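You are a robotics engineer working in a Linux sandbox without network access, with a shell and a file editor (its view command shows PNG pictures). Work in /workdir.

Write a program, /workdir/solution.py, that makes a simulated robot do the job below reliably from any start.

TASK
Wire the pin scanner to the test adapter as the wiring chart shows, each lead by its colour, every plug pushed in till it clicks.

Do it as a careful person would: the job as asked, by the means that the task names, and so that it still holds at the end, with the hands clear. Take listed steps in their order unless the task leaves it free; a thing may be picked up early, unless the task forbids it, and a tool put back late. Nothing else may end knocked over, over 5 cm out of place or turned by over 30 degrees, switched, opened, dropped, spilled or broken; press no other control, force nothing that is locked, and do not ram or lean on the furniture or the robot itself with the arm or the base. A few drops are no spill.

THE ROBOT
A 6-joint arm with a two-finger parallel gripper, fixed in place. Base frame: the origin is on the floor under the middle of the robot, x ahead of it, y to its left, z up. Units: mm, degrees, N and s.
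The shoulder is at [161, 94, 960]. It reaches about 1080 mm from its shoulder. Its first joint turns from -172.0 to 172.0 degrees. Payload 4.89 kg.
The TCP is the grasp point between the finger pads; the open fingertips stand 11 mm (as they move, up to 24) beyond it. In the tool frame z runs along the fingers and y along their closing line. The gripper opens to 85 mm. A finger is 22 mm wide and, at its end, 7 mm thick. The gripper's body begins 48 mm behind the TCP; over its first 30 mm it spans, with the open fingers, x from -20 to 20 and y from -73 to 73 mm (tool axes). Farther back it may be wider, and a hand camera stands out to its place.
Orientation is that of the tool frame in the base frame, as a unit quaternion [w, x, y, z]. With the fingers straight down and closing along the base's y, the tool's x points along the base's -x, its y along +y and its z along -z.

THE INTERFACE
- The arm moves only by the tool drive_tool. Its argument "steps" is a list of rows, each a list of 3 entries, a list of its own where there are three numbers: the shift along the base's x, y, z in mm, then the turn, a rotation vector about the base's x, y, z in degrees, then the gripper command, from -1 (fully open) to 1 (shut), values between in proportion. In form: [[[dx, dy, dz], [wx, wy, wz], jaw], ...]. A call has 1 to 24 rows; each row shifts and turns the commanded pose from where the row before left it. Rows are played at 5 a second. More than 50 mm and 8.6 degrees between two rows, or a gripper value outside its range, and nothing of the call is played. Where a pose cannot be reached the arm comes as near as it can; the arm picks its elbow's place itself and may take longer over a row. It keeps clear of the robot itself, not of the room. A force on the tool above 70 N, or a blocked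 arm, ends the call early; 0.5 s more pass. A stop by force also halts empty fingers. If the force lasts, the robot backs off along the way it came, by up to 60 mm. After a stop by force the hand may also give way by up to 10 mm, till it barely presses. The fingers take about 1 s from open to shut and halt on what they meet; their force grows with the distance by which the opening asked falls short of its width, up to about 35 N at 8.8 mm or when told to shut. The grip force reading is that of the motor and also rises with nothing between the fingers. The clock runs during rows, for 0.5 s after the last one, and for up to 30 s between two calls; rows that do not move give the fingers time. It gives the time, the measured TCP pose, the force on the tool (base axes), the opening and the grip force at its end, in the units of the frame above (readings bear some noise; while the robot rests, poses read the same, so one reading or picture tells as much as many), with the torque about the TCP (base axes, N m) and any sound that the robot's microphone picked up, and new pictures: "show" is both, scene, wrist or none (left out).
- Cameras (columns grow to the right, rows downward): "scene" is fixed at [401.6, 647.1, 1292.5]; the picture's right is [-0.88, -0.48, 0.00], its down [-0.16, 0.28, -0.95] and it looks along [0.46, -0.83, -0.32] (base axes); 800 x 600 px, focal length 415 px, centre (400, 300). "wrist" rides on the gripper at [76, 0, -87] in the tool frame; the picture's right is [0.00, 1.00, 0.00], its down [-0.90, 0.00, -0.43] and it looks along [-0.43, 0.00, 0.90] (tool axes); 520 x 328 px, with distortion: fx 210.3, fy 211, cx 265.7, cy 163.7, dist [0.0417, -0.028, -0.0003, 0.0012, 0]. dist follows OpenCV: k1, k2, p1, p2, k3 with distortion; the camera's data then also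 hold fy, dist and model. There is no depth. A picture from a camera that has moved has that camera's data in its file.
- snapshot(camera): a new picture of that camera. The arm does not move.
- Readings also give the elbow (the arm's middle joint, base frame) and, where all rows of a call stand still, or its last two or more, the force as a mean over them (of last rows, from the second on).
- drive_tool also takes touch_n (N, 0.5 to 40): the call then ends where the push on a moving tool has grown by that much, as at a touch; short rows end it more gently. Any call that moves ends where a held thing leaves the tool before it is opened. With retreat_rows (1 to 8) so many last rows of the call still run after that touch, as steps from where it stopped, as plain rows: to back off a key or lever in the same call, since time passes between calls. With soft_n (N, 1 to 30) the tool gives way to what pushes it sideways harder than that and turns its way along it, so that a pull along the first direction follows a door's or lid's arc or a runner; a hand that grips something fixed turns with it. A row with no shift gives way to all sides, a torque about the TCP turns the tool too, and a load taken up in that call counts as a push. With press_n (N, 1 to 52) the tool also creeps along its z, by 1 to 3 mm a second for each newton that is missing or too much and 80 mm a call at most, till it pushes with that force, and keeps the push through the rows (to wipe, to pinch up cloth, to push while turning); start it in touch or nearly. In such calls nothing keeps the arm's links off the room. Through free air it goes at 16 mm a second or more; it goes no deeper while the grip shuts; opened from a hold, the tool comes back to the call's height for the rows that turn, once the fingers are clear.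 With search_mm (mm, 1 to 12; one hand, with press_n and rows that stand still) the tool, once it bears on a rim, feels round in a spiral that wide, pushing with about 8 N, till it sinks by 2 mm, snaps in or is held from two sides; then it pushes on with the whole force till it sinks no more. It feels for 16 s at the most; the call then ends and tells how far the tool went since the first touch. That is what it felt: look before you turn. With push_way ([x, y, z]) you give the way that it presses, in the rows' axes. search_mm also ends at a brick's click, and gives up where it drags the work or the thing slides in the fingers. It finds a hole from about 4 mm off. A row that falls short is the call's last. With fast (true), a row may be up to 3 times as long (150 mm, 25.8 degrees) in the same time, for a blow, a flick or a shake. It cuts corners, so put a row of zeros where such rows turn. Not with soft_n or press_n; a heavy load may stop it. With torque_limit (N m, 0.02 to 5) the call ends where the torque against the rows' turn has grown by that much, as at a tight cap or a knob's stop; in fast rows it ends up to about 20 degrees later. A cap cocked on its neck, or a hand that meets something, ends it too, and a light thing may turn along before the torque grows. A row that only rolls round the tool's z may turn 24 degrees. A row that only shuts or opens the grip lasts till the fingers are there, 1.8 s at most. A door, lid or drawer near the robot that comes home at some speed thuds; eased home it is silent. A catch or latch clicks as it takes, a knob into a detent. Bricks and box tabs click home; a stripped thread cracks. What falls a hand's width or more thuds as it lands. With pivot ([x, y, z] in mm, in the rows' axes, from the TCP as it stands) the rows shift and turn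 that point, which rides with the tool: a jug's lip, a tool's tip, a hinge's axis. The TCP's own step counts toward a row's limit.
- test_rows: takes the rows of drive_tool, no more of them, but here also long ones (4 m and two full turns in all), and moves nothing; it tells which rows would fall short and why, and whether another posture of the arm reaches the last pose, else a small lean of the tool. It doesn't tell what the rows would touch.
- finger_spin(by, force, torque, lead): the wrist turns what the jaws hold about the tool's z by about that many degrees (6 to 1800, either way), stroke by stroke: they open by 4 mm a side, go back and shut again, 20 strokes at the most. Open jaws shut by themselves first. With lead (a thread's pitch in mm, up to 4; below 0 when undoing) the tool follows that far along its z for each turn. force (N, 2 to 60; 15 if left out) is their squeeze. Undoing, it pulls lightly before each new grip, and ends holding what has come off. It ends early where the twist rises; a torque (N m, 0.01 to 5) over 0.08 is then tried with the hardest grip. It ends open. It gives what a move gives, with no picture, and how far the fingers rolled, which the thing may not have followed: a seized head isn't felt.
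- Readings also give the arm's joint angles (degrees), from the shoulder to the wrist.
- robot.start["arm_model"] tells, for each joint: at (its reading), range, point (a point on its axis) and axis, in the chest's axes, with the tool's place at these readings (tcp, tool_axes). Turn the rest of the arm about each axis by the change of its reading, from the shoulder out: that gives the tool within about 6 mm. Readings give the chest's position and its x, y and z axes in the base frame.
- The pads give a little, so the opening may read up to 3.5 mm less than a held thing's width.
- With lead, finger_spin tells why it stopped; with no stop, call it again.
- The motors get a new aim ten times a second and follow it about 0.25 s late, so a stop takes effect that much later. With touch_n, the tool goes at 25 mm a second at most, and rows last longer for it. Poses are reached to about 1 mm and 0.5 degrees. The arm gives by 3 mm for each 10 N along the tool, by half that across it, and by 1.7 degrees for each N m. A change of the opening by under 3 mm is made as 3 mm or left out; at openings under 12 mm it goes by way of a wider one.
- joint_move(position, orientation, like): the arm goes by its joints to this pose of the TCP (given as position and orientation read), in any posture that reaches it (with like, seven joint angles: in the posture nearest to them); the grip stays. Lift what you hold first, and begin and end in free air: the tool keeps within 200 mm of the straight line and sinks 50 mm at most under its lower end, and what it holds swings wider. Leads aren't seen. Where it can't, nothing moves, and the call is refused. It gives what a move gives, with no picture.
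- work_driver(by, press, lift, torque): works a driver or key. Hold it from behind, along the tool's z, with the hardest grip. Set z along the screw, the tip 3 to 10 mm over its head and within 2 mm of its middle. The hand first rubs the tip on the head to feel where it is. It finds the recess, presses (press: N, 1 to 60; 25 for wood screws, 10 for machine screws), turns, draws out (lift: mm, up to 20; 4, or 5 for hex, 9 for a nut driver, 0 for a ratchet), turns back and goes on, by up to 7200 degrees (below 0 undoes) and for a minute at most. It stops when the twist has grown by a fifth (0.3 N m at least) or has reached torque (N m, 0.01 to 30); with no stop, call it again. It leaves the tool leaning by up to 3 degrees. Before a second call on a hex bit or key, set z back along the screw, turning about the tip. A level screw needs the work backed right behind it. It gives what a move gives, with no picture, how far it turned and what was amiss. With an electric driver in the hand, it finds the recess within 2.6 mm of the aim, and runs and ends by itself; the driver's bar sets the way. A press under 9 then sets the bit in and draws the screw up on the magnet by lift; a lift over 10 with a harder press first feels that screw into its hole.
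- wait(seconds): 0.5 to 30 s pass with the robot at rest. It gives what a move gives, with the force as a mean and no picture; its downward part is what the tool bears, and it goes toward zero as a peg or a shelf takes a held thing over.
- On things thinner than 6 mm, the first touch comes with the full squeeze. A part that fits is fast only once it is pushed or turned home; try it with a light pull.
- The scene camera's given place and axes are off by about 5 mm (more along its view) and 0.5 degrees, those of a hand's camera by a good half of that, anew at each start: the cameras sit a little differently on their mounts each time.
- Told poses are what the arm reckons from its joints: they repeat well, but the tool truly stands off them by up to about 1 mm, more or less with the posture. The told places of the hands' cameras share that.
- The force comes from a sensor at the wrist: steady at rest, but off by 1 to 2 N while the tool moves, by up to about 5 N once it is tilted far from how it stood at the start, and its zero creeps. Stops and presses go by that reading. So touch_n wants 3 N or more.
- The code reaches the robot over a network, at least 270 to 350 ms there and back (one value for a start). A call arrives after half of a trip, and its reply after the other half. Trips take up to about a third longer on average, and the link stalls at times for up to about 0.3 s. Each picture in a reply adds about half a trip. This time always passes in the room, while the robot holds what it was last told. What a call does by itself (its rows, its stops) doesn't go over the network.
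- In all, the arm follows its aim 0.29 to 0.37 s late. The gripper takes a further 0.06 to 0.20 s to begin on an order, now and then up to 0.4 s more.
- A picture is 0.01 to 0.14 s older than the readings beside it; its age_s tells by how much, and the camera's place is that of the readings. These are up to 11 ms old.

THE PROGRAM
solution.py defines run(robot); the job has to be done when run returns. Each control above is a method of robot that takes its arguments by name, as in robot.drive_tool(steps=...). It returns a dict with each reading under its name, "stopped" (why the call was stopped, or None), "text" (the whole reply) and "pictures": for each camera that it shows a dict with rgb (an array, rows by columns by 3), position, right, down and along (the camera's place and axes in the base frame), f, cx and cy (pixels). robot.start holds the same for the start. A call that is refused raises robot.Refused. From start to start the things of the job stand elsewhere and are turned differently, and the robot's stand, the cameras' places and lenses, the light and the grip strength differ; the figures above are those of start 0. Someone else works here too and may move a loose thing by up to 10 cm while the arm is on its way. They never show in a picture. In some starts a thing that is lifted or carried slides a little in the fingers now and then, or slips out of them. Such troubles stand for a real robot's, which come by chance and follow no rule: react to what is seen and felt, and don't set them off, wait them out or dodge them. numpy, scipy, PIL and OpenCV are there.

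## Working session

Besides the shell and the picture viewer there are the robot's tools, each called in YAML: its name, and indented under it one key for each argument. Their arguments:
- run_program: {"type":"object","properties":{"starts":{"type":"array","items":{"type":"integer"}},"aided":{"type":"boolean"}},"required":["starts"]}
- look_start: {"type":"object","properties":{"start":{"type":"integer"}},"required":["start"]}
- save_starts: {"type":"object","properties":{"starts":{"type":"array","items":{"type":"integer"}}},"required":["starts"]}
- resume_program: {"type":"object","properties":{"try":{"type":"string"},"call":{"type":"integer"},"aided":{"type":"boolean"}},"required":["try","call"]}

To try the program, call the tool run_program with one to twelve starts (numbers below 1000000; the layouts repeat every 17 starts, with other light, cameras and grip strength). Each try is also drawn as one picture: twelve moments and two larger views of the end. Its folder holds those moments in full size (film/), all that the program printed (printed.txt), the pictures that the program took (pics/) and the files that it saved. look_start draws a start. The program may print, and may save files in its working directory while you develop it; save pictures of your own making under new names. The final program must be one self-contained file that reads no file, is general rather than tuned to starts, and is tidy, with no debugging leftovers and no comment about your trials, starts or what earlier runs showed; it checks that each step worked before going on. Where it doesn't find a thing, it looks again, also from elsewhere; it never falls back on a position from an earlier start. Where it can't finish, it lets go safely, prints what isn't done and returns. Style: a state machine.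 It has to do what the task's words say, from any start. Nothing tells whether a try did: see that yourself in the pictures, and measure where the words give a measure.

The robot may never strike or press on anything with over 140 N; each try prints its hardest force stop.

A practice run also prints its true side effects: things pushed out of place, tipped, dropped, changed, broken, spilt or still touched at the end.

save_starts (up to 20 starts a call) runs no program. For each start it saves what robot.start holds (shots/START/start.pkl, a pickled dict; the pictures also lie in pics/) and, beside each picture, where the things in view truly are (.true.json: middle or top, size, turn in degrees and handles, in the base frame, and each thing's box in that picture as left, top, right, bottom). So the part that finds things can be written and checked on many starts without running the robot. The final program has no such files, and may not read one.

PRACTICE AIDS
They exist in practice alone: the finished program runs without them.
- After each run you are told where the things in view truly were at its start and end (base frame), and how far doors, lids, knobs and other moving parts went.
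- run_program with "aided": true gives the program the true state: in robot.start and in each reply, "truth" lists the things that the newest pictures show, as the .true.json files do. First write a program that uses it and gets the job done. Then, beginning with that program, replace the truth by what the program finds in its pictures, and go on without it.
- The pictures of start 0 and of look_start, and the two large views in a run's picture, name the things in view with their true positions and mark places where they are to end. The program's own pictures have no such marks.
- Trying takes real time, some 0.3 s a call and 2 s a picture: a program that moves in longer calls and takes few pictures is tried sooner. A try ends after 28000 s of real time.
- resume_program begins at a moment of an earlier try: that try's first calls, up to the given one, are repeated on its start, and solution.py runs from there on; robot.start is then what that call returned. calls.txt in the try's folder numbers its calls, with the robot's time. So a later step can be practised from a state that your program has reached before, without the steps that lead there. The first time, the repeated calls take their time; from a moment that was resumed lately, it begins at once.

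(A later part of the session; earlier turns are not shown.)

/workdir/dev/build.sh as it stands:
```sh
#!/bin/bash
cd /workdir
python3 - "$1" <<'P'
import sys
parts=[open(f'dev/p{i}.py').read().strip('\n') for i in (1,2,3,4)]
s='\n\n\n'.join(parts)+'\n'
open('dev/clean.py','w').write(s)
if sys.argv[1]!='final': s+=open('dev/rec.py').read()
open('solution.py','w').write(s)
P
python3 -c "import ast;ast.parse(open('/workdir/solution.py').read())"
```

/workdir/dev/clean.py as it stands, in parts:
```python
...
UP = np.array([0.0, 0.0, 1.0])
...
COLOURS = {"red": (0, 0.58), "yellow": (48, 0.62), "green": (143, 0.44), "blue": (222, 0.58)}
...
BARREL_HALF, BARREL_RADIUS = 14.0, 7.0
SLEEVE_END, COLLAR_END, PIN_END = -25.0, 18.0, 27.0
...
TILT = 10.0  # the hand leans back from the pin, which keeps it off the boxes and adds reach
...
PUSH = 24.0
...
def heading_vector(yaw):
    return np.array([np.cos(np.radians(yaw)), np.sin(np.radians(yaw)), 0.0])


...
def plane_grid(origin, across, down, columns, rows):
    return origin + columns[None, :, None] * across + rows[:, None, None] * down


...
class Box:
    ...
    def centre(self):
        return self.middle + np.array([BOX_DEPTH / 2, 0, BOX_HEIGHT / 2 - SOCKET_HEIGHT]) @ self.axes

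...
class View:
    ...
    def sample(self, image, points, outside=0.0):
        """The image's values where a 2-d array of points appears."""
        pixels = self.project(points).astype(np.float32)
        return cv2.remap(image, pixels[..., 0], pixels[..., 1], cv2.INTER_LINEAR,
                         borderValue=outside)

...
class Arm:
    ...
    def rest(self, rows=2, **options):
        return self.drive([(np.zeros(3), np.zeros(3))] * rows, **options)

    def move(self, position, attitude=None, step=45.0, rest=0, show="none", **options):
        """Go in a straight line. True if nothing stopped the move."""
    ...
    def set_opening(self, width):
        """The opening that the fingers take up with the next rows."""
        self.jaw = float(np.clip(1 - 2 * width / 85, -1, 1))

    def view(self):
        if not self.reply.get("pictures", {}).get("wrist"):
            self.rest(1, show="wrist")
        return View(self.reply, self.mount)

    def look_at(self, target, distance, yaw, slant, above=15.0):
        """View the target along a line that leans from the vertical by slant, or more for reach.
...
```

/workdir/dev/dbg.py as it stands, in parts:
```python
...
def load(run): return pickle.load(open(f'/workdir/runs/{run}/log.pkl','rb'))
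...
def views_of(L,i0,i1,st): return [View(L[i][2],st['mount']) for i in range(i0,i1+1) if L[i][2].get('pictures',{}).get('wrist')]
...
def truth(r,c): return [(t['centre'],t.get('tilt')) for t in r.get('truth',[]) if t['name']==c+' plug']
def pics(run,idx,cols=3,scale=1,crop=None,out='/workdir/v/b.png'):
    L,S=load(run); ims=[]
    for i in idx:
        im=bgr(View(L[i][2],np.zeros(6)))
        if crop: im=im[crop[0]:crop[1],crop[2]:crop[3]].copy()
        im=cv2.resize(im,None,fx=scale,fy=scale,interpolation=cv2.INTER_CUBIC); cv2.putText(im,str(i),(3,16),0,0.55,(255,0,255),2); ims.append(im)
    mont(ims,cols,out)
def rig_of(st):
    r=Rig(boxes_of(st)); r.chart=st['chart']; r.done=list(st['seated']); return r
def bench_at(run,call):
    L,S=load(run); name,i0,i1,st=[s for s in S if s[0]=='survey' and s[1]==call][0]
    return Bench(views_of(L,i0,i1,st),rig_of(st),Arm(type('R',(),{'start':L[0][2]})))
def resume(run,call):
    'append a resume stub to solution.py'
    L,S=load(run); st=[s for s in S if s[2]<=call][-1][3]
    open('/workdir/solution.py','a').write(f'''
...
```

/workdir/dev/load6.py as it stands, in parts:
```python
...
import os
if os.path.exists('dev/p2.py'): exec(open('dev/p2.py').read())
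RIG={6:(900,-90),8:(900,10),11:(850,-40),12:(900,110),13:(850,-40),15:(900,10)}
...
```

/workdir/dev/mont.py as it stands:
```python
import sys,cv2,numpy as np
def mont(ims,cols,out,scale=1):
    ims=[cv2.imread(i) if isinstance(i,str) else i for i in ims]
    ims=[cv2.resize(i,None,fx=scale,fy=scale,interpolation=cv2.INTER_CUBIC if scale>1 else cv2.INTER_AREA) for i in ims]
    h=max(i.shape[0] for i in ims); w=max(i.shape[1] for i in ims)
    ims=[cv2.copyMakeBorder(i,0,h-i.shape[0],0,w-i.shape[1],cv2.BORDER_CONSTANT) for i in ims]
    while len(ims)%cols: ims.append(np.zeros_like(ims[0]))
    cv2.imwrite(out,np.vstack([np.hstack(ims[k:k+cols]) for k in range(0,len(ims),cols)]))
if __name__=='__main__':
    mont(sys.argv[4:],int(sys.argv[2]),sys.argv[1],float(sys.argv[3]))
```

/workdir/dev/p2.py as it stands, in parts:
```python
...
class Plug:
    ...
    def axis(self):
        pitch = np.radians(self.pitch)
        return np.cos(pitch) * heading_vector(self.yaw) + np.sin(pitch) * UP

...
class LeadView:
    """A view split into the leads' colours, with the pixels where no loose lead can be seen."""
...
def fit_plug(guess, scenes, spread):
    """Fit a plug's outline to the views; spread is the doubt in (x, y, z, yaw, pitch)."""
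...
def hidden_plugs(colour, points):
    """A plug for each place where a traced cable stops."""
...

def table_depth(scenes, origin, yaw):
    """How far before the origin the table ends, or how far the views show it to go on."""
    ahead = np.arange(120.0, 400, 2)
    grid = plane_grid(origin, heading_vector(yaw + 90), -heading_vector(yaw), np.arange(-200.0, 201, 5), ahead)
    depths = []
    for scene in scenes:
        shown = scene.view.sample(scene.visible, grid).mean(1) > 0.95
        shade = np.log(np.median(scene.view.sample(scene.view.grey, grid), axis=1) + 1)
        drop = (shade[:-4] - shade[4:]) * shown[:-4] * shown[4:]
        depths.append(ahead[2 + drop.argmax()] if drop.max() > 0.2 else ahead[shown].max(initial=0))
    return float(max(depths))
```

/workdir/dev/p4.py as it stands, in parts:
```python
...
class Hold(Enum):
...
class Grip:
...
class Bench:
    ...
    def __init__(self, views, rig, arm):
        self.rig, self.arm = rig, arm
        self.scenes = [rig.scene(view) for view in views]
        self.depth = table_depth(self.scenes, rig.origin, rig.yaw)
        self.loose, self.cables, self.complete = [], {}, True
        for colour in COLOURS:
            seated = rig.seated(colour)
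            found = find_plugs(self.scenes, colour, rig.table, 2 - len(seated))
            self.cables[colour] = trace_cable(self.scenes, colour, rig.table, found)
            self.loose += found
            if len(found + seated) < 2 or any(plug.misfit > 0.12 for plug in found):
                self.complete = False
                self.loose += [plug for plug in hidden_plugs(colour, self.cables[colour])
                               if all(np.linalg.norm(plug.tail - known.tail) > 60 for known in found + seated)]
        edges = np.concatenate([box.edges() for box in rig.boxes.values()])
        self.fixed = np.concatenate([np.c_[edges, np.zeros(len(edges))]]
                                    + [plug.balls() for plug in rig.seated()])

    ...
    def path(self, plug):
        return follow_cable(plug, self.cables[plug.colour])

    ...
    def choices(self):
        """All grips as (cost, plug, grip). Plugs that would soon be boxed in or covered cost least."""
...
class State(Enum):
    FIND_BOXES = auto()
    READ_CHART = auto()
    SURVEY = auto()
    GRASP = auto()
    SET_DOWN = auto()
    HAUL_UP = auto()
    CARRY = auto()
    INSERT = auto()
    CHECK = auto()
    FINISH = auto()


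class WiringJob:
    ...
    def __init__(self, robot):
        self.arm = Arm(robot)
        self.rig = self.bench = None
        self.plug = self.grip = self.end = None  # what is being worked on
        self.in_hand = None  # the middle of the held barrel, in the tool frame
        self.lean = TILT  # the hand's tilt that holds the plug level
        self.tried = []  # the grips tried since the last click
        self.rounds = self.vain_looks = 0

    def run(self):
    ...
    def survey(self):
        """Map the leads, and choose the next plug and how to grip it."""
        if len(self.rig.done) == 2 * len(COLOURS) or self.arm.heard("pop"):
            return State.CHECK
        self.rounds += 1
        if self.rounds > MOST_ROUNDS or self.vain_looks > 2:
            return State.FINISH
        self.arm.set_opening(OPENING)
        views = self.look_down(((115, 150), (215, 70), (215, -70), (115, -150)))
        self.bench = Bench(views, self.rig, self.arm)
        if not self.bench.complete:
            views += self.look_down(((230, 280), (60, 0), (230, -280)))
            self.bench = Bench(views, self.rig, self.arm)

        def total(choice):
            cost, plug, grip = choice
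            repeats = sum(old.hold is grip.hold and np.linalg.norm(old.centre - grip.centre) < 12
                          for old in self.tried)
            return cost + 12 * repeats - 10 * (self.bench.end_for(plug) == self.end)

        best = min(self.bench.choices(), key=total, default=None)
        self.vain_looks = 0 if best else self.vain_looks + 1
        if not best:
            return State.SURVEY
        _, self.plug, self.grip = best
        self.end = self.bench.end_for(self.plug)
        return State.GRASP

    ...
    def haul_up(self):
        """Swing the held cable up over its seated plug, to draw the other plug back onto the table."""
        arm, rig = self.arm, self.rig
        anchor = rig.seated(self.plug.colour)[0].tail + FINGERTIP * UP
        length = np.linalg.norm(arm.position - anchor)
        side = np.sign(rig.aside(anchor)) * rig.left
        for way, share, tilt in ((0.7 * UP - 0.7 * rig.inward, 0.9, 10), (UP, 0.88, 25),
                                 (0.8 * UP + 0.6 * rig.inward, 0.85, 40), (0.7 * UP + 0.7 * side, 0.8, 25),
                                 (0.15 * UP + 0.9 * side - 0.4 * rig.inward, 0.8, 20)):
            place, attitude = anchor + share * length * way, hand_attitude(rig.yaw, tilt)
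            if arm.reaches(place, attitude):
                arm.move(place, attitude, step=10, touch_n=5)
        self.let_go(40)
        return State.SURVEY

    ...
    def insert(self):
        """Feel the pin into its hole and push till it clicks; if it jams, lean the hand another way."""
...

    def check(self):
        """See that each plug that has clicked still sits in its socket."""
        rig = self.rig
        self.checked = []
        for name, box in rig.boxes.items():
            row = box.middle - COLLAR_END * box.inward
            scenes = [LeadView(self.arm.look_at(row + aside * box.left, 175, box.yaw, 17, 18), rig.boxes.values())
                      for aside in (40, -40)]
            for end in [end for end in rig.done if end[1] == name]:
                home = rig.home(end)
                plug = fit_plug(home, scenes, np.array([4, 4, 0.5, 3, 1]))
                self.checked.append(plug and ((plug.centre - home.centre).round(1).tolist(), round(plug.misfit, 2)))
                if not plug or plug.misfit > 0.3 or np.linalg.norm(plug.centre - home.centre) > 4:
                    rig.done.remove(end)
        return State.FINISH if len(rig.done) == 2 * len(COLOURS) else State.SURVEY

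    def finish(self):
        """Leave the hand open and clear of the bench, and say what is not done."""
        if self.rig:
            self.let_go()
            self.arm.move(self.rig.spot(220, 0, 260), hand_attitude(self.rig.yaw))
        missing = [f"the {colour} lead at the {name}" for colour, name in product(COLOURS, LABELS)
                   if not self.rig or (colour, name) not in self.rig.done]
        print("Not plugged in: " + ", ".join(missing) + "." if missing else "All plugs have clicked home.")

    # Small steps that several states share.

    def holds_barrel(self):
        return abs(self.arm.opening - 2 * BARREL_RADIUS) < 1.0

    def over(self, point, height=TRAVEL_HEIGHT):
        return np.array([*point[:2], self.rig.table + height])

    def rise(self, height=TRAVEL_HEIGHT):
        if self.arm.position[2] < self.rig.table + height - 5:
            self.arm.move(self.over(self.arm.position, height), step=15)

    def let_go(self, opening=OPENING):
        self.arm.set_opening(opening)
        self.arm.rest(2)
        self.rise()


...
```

View /workdir/v/a.png

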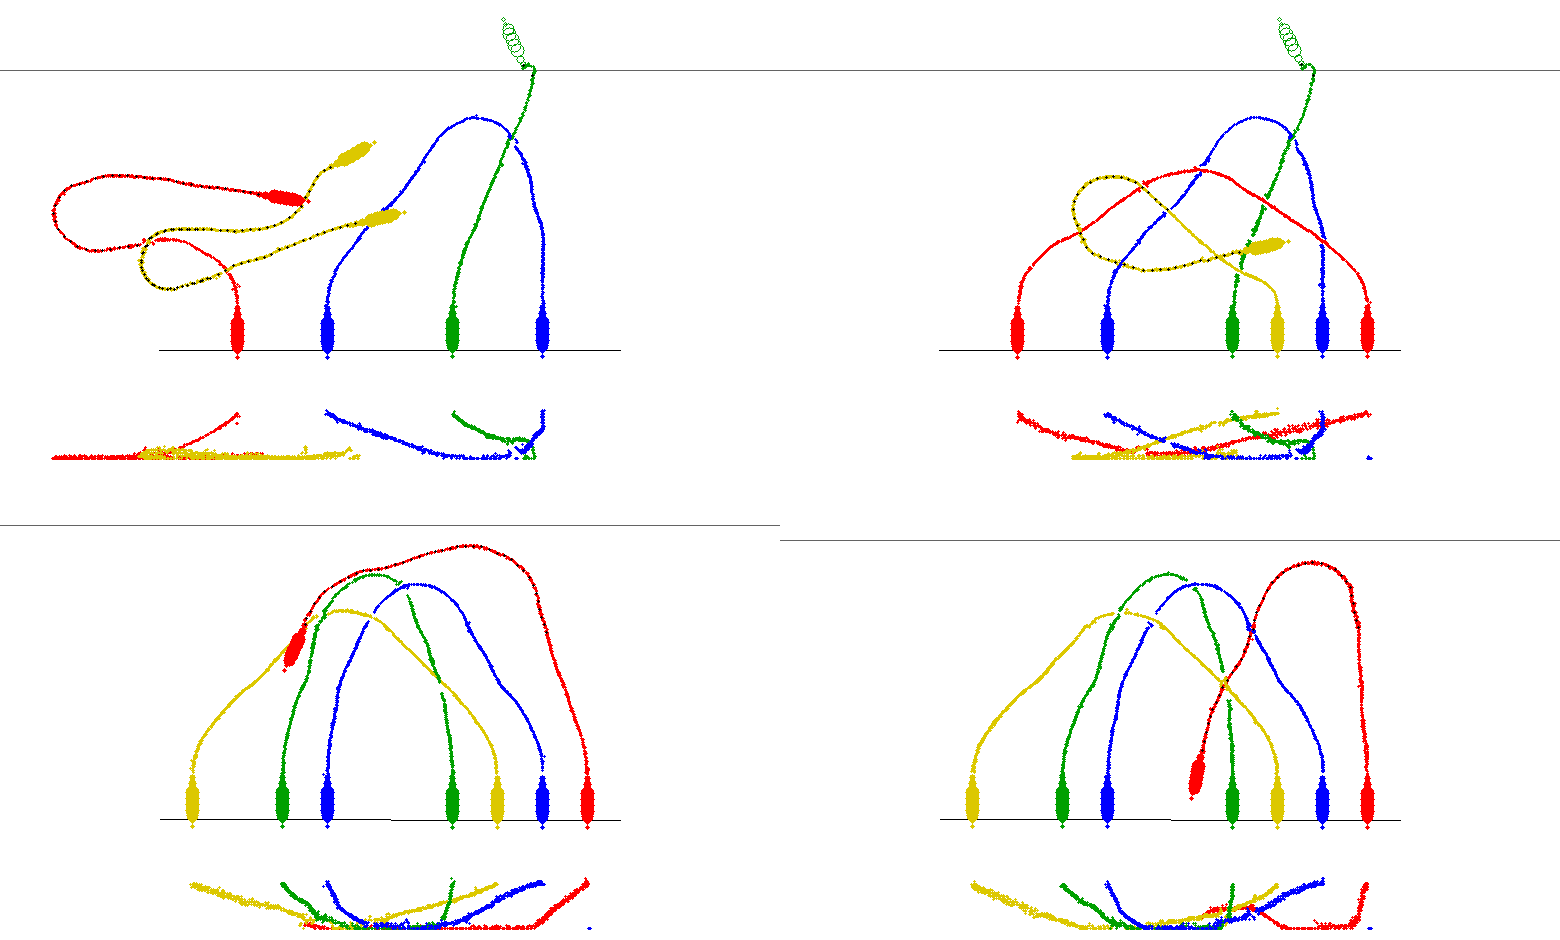

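```bash
cd /workdir; python3 - <<'E'
s=open('dev/p2.py').read()
a=s.index('    depths = []\n')
s=s[:a]+'''    edges, shown_to = [], 0.0
    for scene in scenes:
        shown = scene.view.sample(scene.visible, grid).mean(1) > 0.95
        shade = np.log(np.median(scene.view.sample(scene.view.grey, grid), axis=1) + 1)
        drop = (shade[:-4] - shade[4:]) * shown[:-4] * shown[4:]
        edges += [ahead[2 + drop.argmax()]] if drop.max() > 0.15 else []
        shown_to = ahead[shown].max(initial=shown_to)
    return float(np.median(edges) if edges else shown_to)
'''
open('dev/p2.py','w').write(s)
s=open('dev/p4.py').read()
s=s.replace('''                self.loose += [plug for plug in hidden_plugs(colour, self.cables[colour])
''','''                on_table = self.cables[colour][rig.ahead(self.cables[colour]) < self.depth - 10]
                self.loose += [plug for plug in hidden_plugs(colour, on_table)
''')
open('dev/p4.py','w').write(s)
E
dev/build.sh; python3 - <<'E'
import sys; sys.path.insert(0,'/workdir/dev')
from dbg import *
for run in ('008_start8','008_start3','008_start0','008_start12'):
    L,S=load(run); o=[]
    for name,i0,i1,st in S:
        if name=='survey' and i1>i0:
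            r=rig_of(st); sc=[r.scene(v) for v in views_of(L,i0,i1,st)]; o.append(int(table_depth(sc,r.origin,r.yaw)))
    ahead=np.arange(250.,310,4); g=plane_grid(r.origin,r.left,-r.inward,np.arange(-200.,201,5),ahead)
    print(o,np.median(sc[1].view.sample(sc[1].view.grey,g),1).round())
b=bench_at('008_start8',92); c=min(b.choices(),key=lambda c:c[0]); print(c)
resume('008_start8',91)
E
```

```text
[278, 277, 277, 278, 279, 279, 280, 280, 280, 278, 280, 278, 279, 278, 278, 278, 277, 278, 224, 158] [167. 164. 162. 157. 152. 147. 141. 115.  81.  80.  82.  76.   0.   0.
   0.]
[280, 267, 277, 281, 278, 229, 267, 278, 279, 280, 279, 278, 280, 278, 278] [106. 101.  95. 100. 101. 103. 105.  95.  77.  77.  76.  76.  69.   0.
   0.]
[277, 276, 276, 280, 275, 278, 277, 276, 277, 276, 280, 278, 279] [119. 119. 118. 118. 117. 115. 113.  87.  85.  83.  83.  83.   0.   0.
   0.]
[282, 203, 282, 282, 282, 203, 282, 282, 282, 244, 282, 282, 282, 282] [87. 89. 89. 86. 88. 84. 86. 91. 95. 91. 90. 64.  0.  0.  0.]
(-19.4, Plug(colour='green', centre=array([606.60567215,  28.13813276, 753.2217766 ]), yaw=166.7151053726878, pitch=0.0, misfit=0.0, seen=False), Grip(hold=<Hold.CABLE: 3>, centre=array([639.12297663,  21.32721584, 755.4717766 ]), floor=np.float64(743.4717765959608), yaw=-11.926363997346812, tilt=0.0, roll=0.0, opening=15.0))
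```

resume_program:
  try: "008_start8"
  call: 91
  aided: true

```text
start 8: the program ran to its end; ended at 624 s after 123 calls; force stops 0; side effects: none; picture: runs/009_start8/film.png
truly, at the start (base frame, mm): red lead middle [766.0, -371.0, 743.0]; red plug middle [749.0, -226.0, 747.0], turned 125.0 degrees; red plug middle [820.0, -235.0, 747.0], turned 7.0 degrees; blue lead middle [813.0, 106.0, 743.0]; blue plug middle [794.0, -46.0, 747.0], turned 26.0 degrees; blue plug middle [860.0, -19.0, 747.0], turned -163.0 degrees; yellow lead middle [814.0, -256.0, 743.0]; yellow plug middle [703.0, -159.0, 747.0], turned 37.0 degrees; yellow plug middle [767.0, -126.0, 747.0], turned 31.0 degrees; green lead middle [750.0, 206.0, 743.0]; green plug middle [688.0, 73.0, 747.0], turned 13.0 degrees; green plug middle [759.0, 60.0, 747.0], turned 163.0 degrees
truly, at the end (base frame, mm): red lead middle [778.0, -95.0, 760.0]; red plug middle [883.0, 77.0, 786.0], turned -156.0 degrees; red plug middle [883.0, -271.0, 785.0], turned -72.0 degrees; blue lead middle [757.0, -80.0, 757.0]; blue plug middle [883.0, -184.0, 785.0], turned 84.0 degrees; blue plug middle [883.0, 32.0, 784.0], turned -133.0 degrees; yellow lead middle [814.0, -178.0, 777.0]; yellow plug middle [883.0, -13.0, 786.0], turned -180.0 degrees; yellow plug middle [883.0, -317.0, 786.0], turned 92.0 degrees; green lead middle [829.0, -79.0, 768.0]; green plug middle [883.0, -227.0, 785.0], turned 90.0 degrees; green plug middle [881.0, -59.0, 784.0], turned -136.0 degrees
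All plugs have clicked home.
gC y r y gC gL g check8 t=624
```

```bash
cd /workdir; cut -c1-330 runs/009_start8/trace.txt; python3 dev/dbg.py 009_start8
```

```text
274s [2-8] cpu 13.9 survey->GRASP n=4 D279 green-adapter seen 0 at [607.  31. 750.] yaw 164 pitch 0 m 0.00 CABLE d=34 roll 0.0 op 15.0
292s [9-13] cpu 0.0 grasp->HAUL_UP w 2.8 z -0.1 inhand None
332s [14-20] cpu 0.0 haul_up->SURVEY 
341s [21-24] cpu 7.1 survey->GRASP n=4 D278 yellow-scanner seen 1 at [ 705. -157.  746.] yaw 119 pitch 0 m 0.01 FIRM d=0 roll 0 op 22.0
361s [25-29] cpu 0.3 grasp->CARRY w 14.0 z 1.3 inhand [ 0.7  0.  19.3]
372s [30-33] cpu 0.0 carry->INSERT 
     # 35 heard snap | 10: sank  | [9.4, -0.1, 1.4] [881.7, -12.7, 805.7] [-1.5, 0.2, 1.2] 14.0
384s [34-37] cpu 0.1 insert->SURVEY slid 0.9 pitch -2.8 m 0.04 lean 7.1
392s [38-41] cpu 4.5 survey->GRASP n=3 D278 red-scanner seen 1 at [ 739. -224.  745.] yaw 85 pitch 0 m 0.01 FIRM d=0 roll 0 op 22.0
409s [42-46] cpu 0.4 grasp->CARRY w 14.0 z 1.4 inhand [ 0.6  0.  19.9]
422s [47-50] cpu 0.0 carry->INSERT 
     # 52 heard snap | 10: sank  | [9.2, -0.2, 1.5] [882.0, 77.1, 805.2] [-2.2, 0.5, 1.1] 14.0
434s [51-54] cpu 0.1 insert->SURVEY slid 0.4 pitch -1.7 m 0.03 lean 8.9
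443s [55-58] cpu 5.0 survey->GRASP n=2 D280 yellow-adapter seen 1 at [769. -92. 746.] yaw 129 pitch 2 m 0.02 FIRM d=3 roll 7 op 22.0
461s [59-63] cpu 0.4 grasp->CARRY w 13.6 z 0.4 inhand [ 2.8  0.  20.6]
475s [64-67] cpu 0.0 carry->INSERT 
     # 69 heard snap | 10: sank  | [9.0, 0.4, 1.3] [882.8, -317.4, 806.7] [-0.5, -0.2, 0.5] 13.6
485s [68-71] cpu 0.1 insert->SURVEY slid 1.4 pitch -4.5 m 0.03 lean 8.3
494s [72-75] cpu 1.8 survey->GRASP n=1 D278 green-adapter seen 1 at [ 841. -140.  752.] yaw -106 pitch -22 m 0.04 CABLE d=35 roll 0.0 op 15.0
507s [76-80] cpu 0.0 grasp->SET_DOWN w 6.0 z 0.4 inhand [ 2.8  0.  20.6]
519s [81-85] cpu 0.0 set_down->SURVEY 
530s [86-89] cpu 1.8 survey->GRASP n=1 D277 green-adapter seen 1 at [ 770. -109.  752.] yaw -127 pitch -21 m 0.02 LIGHT d=8 roll 14 op 20.0
545s [90-94] cpu 0.5 grasp->SET_DOWN w 14.0 z 0.7 inhand [ 2.8  0.  20.6]
560s [95-100] cpu 1.6 set_down->SURVEY 
571s [101-104] cpu 1.3 survey->GRASP n=1 D277 green-adapter seen 1 at [ 691. -190.  750.] yaw -114 pitch -12 m 0.01 FIRM d=0 roll 0 op 22.0
586s [105-109] cpu 0.3 grasp->CARRY w 14.0 z 1.6 inhand [ 0.3 -0.  17. ]
598s [110-113] cpu 0.0 carry->INSERT 
     # 115 heard snap | 10: sank  | [8.1, 0.0, 1.2] [875.6, -227.7, 800.3] [-0.2, 1.2, -2.2] 14.0
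609s [114-117] cpu 0.1 insert->SURVEY slid 3.9 pitch 2.2 m 0.03 lean 23.8
609s [118-117] cpu 0.0 survey->CHECK 
619s [118-121] cpu 1.7 check->FINISH [([1.1, 0.0, -0.8], 0.02), ([-1.4, -1.3, -0.7], 0.02), ([0.8, -0.9, 0.7], 0.01), ([1.1, 0.1, 1.0], 0.01), ([0.4, -1.2, 0.9], 0.02), ([0.7, 1.6, -0.1], 0.01), ([0.7, 0.3, 1.2], 0.02), ([1.0, 0.6, 1.1], 0.01)]
624s [122-123] cpu 0.0 finish->None 
```

View /workdir/v/a.png

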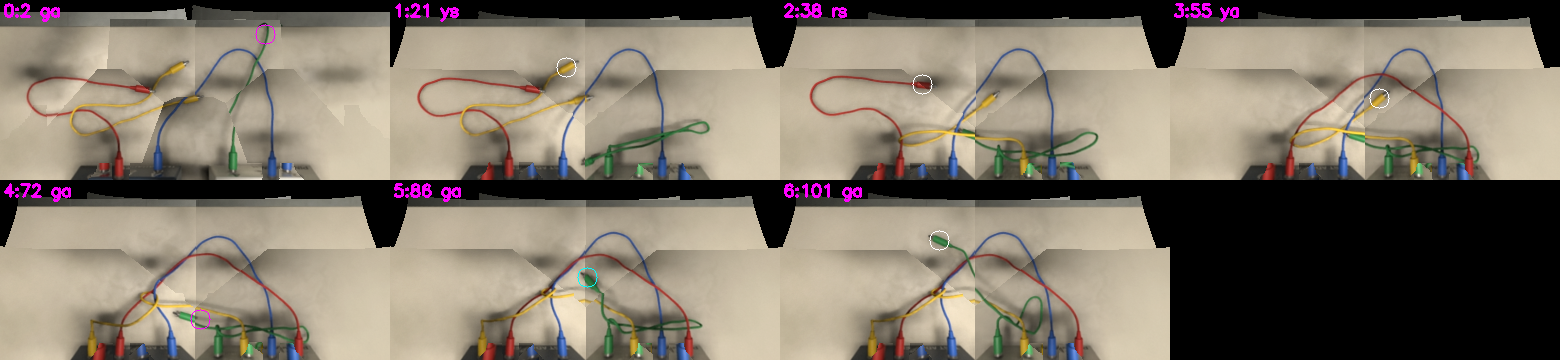

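```bash
cd /workdir; python3 - <<'E'
s=open('dev/p2.py').read()
a=s.index('def table_depth')
s=s[:a]+'''def table_depth(scenes, origin, yaw):
    """How far before the origin the table ends, or how far the views show it to go on."""
    ahead = np.arange(120.0, 400, 2)
    grid = plane_grid(origin, heading_vector(yaw + 90), -heading_vector(yaw), np.arange(-250.0, 251, 5), ahead)
    contrast, depth, shown_to = 0.08, None, 0.0
    for scene in scenes:
        shown = scene.view.sample(scene.visible, grid) > 0.99
        shade = np.log(scene.view.sample(scene.view.rgb, grid) + 5)
        change = np.linalg.norm(shade[:-4] - shade[4:], axis=2) * shown[:-4] * shown[4:]
        lines = np.percentile(change, 40, axis=1)
        lines -= np.median(lines[lines > 0]) if lines.any() else 0
        if lines.max() > contrast:
            contrast, depth = lines.max(), ahead[2 + lines.argmax()]
        shown_to = ahead[shown.mean(1) > 0.6].max(initial=shown_to)
    return float(depth or shown_to)
'''
open('dev/p2.py','w').write(s)
E
dev/build.sh; python3 - <<'E'
import sys; sys.path.insert(0,'/workdir/dev')
from dbg import *
for run in ('008_start8','008_start3','008_start0','008_start12'):
    L,S=load(run); o=[]
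    for name,i0,i1,st in S:
        if name=='survey' and i1>i0:
            r=rig_of(st); sc=[r.scene(v) for v in views_of(L,i0,i1,st)]; o.append(int(table_depth(sc,r.origin,r.yaw)))
    print(o)
L,S=load('009_start8'); last=None
for i,l in enumerate(L):
    t=[t for t in truth(l[2],'green') if abs(t[0][1]+58)<4 and t[0][0]>870]
    if t and t!=last: print(i,t,l[2]['ft_force']); last=t
print([(i,L[i][2]['ft_force'],bool(L[i][2]['stopped'])) for i in list(range(14,21))+list(range(110,116))])
pics('009_start8',[118,119,120],3)
E
```

```text
[278, 278, 278, 280, 276, 280, 278, 280, 278, 280, 280, 280, 278, 278, 276, 280, 280, 278, 280, 276]
[278, 280, 278, 278, 278, 278, 280, 278, 278, 278, 280, 280, 280, 280, 278]
[280, 276, 278, 276, 278, 276, 278, 282, 276, 280, 276, 274, 280]
[140, 282, 150, 282, 150, 282, 282, 282, 282, 282, 282, 282, 282, 282]
0 [([883.0, -57.0, 785.0], 89)] [0.9, 0.2, -1.0]
14 [([883.0, -57.0, 786.0], 88)] [0.8, 0.4, -1.6]
15 [([883.0, -58.0, 790.0], 76)] [-0.5, -0.4, -5.5]
16 [([882.0, -58.0, 792.0], 71)] [-2.7, 0.0, -5.3]
17 [([881.0, -57.0, 785.0], 89)] [1.1, 0.1, -1.0]
18 [([881.0, -57.0, 785.0], 91)] [1.3, 0.4, -0.8]
32 [([881.0, -59.0, 784.0], 92)] [0.5, 0.1, -1.3]
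35 [([881.0, -58.0, 784.0], 93)] [-1.5, 0.2, 1.2]
82 [([881.0, -58.0, 783.0], 94)] [3.0, 0.7, -1.1]
95 [([881.0, -58.0, 784.0], 93)] [0.8, 0.3, -2.3]
96 [([881.0, -59.0, 784.0], 93)] [1.1, 0.9, -1.8]
113 [([881.0, -59.0, 784.0], 92)] [0.3, -0.1, -1.4]
[(14, [0.8, 0.4, -1.6], False), (15, [-0.5, -0.4, -5.5], False), (16, [-2.7, 0.0, -5.3], True), (17, [1.1, 0.1, -1.0], False), (18, [1.3, 0.4, -0.8], False), (19, [1.0, 0.3, -1.0], False), (20, [1.0, 0.8, -1.5], False), (110, [1.2, 0.6, -2.7], False), (111, [0.9, 0.1, -2.8], False), (112, [0.3, 0.4, -2.2], False), (113, [0.3, -0.1, -1.4], False), (114, [0.5, 0.7, -1.8], False), (115, [-0.2, 1.2, -2.2], True)]
```

View /workdir/v/b.png

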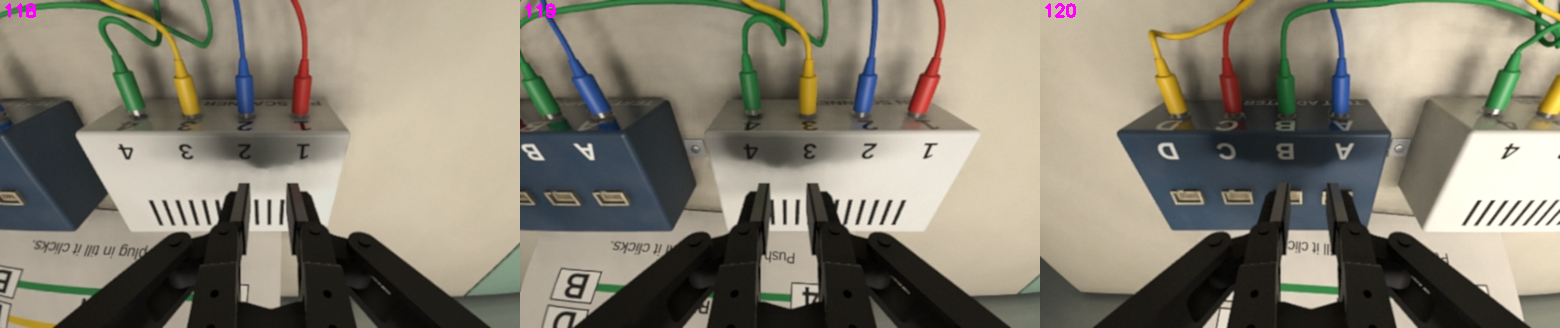

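```bash
cd /workdir; python3 - <<'E'
s=open('dev/p2.py').read()
s=s.replace("        shade = np.log(scene.view.sample(scene.view.rgb, grid) + 5)\n","        shade = ndimage.median_filter(np.log(scene.view.sample(scene.view.rgb, grid) + 5), (13, 1, 1))\n")
open('dev/p2.py','w').write(s)
s=open('dev/p4.py').read()
s=s.replace("(115, 150), (215, 70), (215, -70), (115, -150)","(120, 150), (230, 70), (230, -70), (120, -150)")
s=s.replace('''((0.7 * UP - 0.7 * rig.inward, 0.9, 10), (UP, 0.88, 25),
                                 (0.8 * UP + 0.6 * rig.inward, 0.85, 40), (0.7 * UP + 0.7 * side, 0.8, 25),
                                 (0.15 * UP + 0.9 * side - 0.4 * rig.inward, 0.8, 20)):''','''((0.7 * UP - 0.7 * rig.inward, 0.9, 10), (UP, 0.8, 25),
                                 (0.85 * UP + 0.5 * rig.inward, 0.72, 35), (0.7 * UP + 0.7 * side, 0.7, 25),
                                 (0.15 * UP + 0.8 * side - 0.6 * rig.inward, 0.7, 20)):''')
s=s.replace("arm.move(place, attitude, step=10, touch_n=5)","arm.move(place, attitude, step=10, touch_n=3.5)")
s=s.replace("    CHECK = auto()\n","    CHECK = auto()\n    PUSH_HOME = auto()\n")
s=s.replace("        self.rounds = self.vain_looks = 0\n","        self.pushed = []  # the ends that had to be pushed again\n        self.rounds = self.vain_looks = 0\n")
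a=s.index('    def check(self):'); b=s.index('    def finish(self):')
s=s[:a]+'''    def check(self):
        """See that each plug that has clicked still sits in its socket, as deep as the others."""
        rig = self.rig
        depths = {}
        self.checked = []
        for name, box in rig.boxes.items():
            row = box.middle - COLLAR_END * box.inward
            scenes = [LeadView(self.arm.look_at(row + aside * box.left, 175, box.yaw, 17, 18), rig.boxes.values())
                      for aside in (40, -40)]
            for end in [end for end in rig.done if end[1] == name]:
                home = rig.home(end)
                plug = fit_plug(home, scenes, np.array([4, 4, 0.5, 3, 1]))
                self.checked.append(plug and ((plug.centre - home.centre).round(1).tolist(), round(plug.misfit, 2)))
                if plug and plug.misfit < 0.3 and np.linalg.norm(plug.centre - home.centre) < 10:
                    depths[end] = (plug.centre - home.centre) @ home.axis
        rig.done = list(depths)
        for end, depth in depths.items():
            if depth < max(np.median(list(depths.values())) - 1.0, -2.5) and self.pushed.count(end) < 2:
                self.end = end
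                return State.PUSH_HOME
        return State.FINISH if len(rig.done) == 2 * len(COLOURS) else State.SURVEY

    def push_home(self):
        """Grip a plug that stands proud of its socket, and push it in again."""
        arm, home = self.arm, self.rig.home(self.end)
        self.pushed.append(self.end)
        grip = Grip(Hold.FIRM, home.centre - 5 * home.axis, home.centre[2] - BARREL_RADIUS, home.yaw, TILT)
        arm.set_opening(grip.opening)
        arm.move(self.over(grip.tcp), grip.attitude)
        if arm.move(grip.tcp, grip.attitude, step=4, touch_n=4):
            arm.set_opening(0)
            arm.rest(3)
            if self.holds_barrel():
                arm.rest(10, press_n=PUSH, push_way=home.axis.tolist())
        self.let_go()
        return State.CHECK

'''+s[b:]
open('dev/p4.py','w').write(s)
E
dev/build.sh; python3 - <<'E'
import sys; sys.path.insert(0,'/workdir/dev')
from dbg import *
for run in ('008_start8','008_start3','008_start12'):
    L,S=load(run); o=[]
    for name,i0,i1,st in S:
        if name=='survey' and i1>i0:
            r=rig_of(st); sc=[r.scene(v) for v in views_of(L,i0,i1,st)]; o.append(int(table_depth(sc,r.origin,r.yaw)))
    print(o)
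E
cat > dev/summ.py <<'E'
import sys,glob,re; sys.path.insert(0,'/workdir/dev')
for d in sorted(glob.glob(f'/workdir/runs/{sys.argv[1]}_start*'),key=lambda d:int(d.split('start')[1])):
    T=open(d+'/trace.txt').read()
    D=sorted(set(int(x) for x in re.findall(r' D(\d+)',T)))
    ck=re.findall(r'check->\w+ (.*)',T)
    c=eval(ck[0]) if ck else []
    print(d.split('_')[-1],'D',D[0],D[-1],'check x',[x and x[0][0] for x in c],'m',max([x[1] for x in c if x],default=0))
E
```

```text
[278, 278, 278, 280, 276, 278, 278, 278, 280, 280, 280, 280, 280, 280, 278, 280, 280, 278, 276, 278]
[280, 280, 278, 278, 280, 278, 278, 280, 280, 278, 278, 278, 280, 280, 278]
[278, 280, 278, 278, 278, 278, 280, 278, 278, 278, 278, 278, 276, 278]
```

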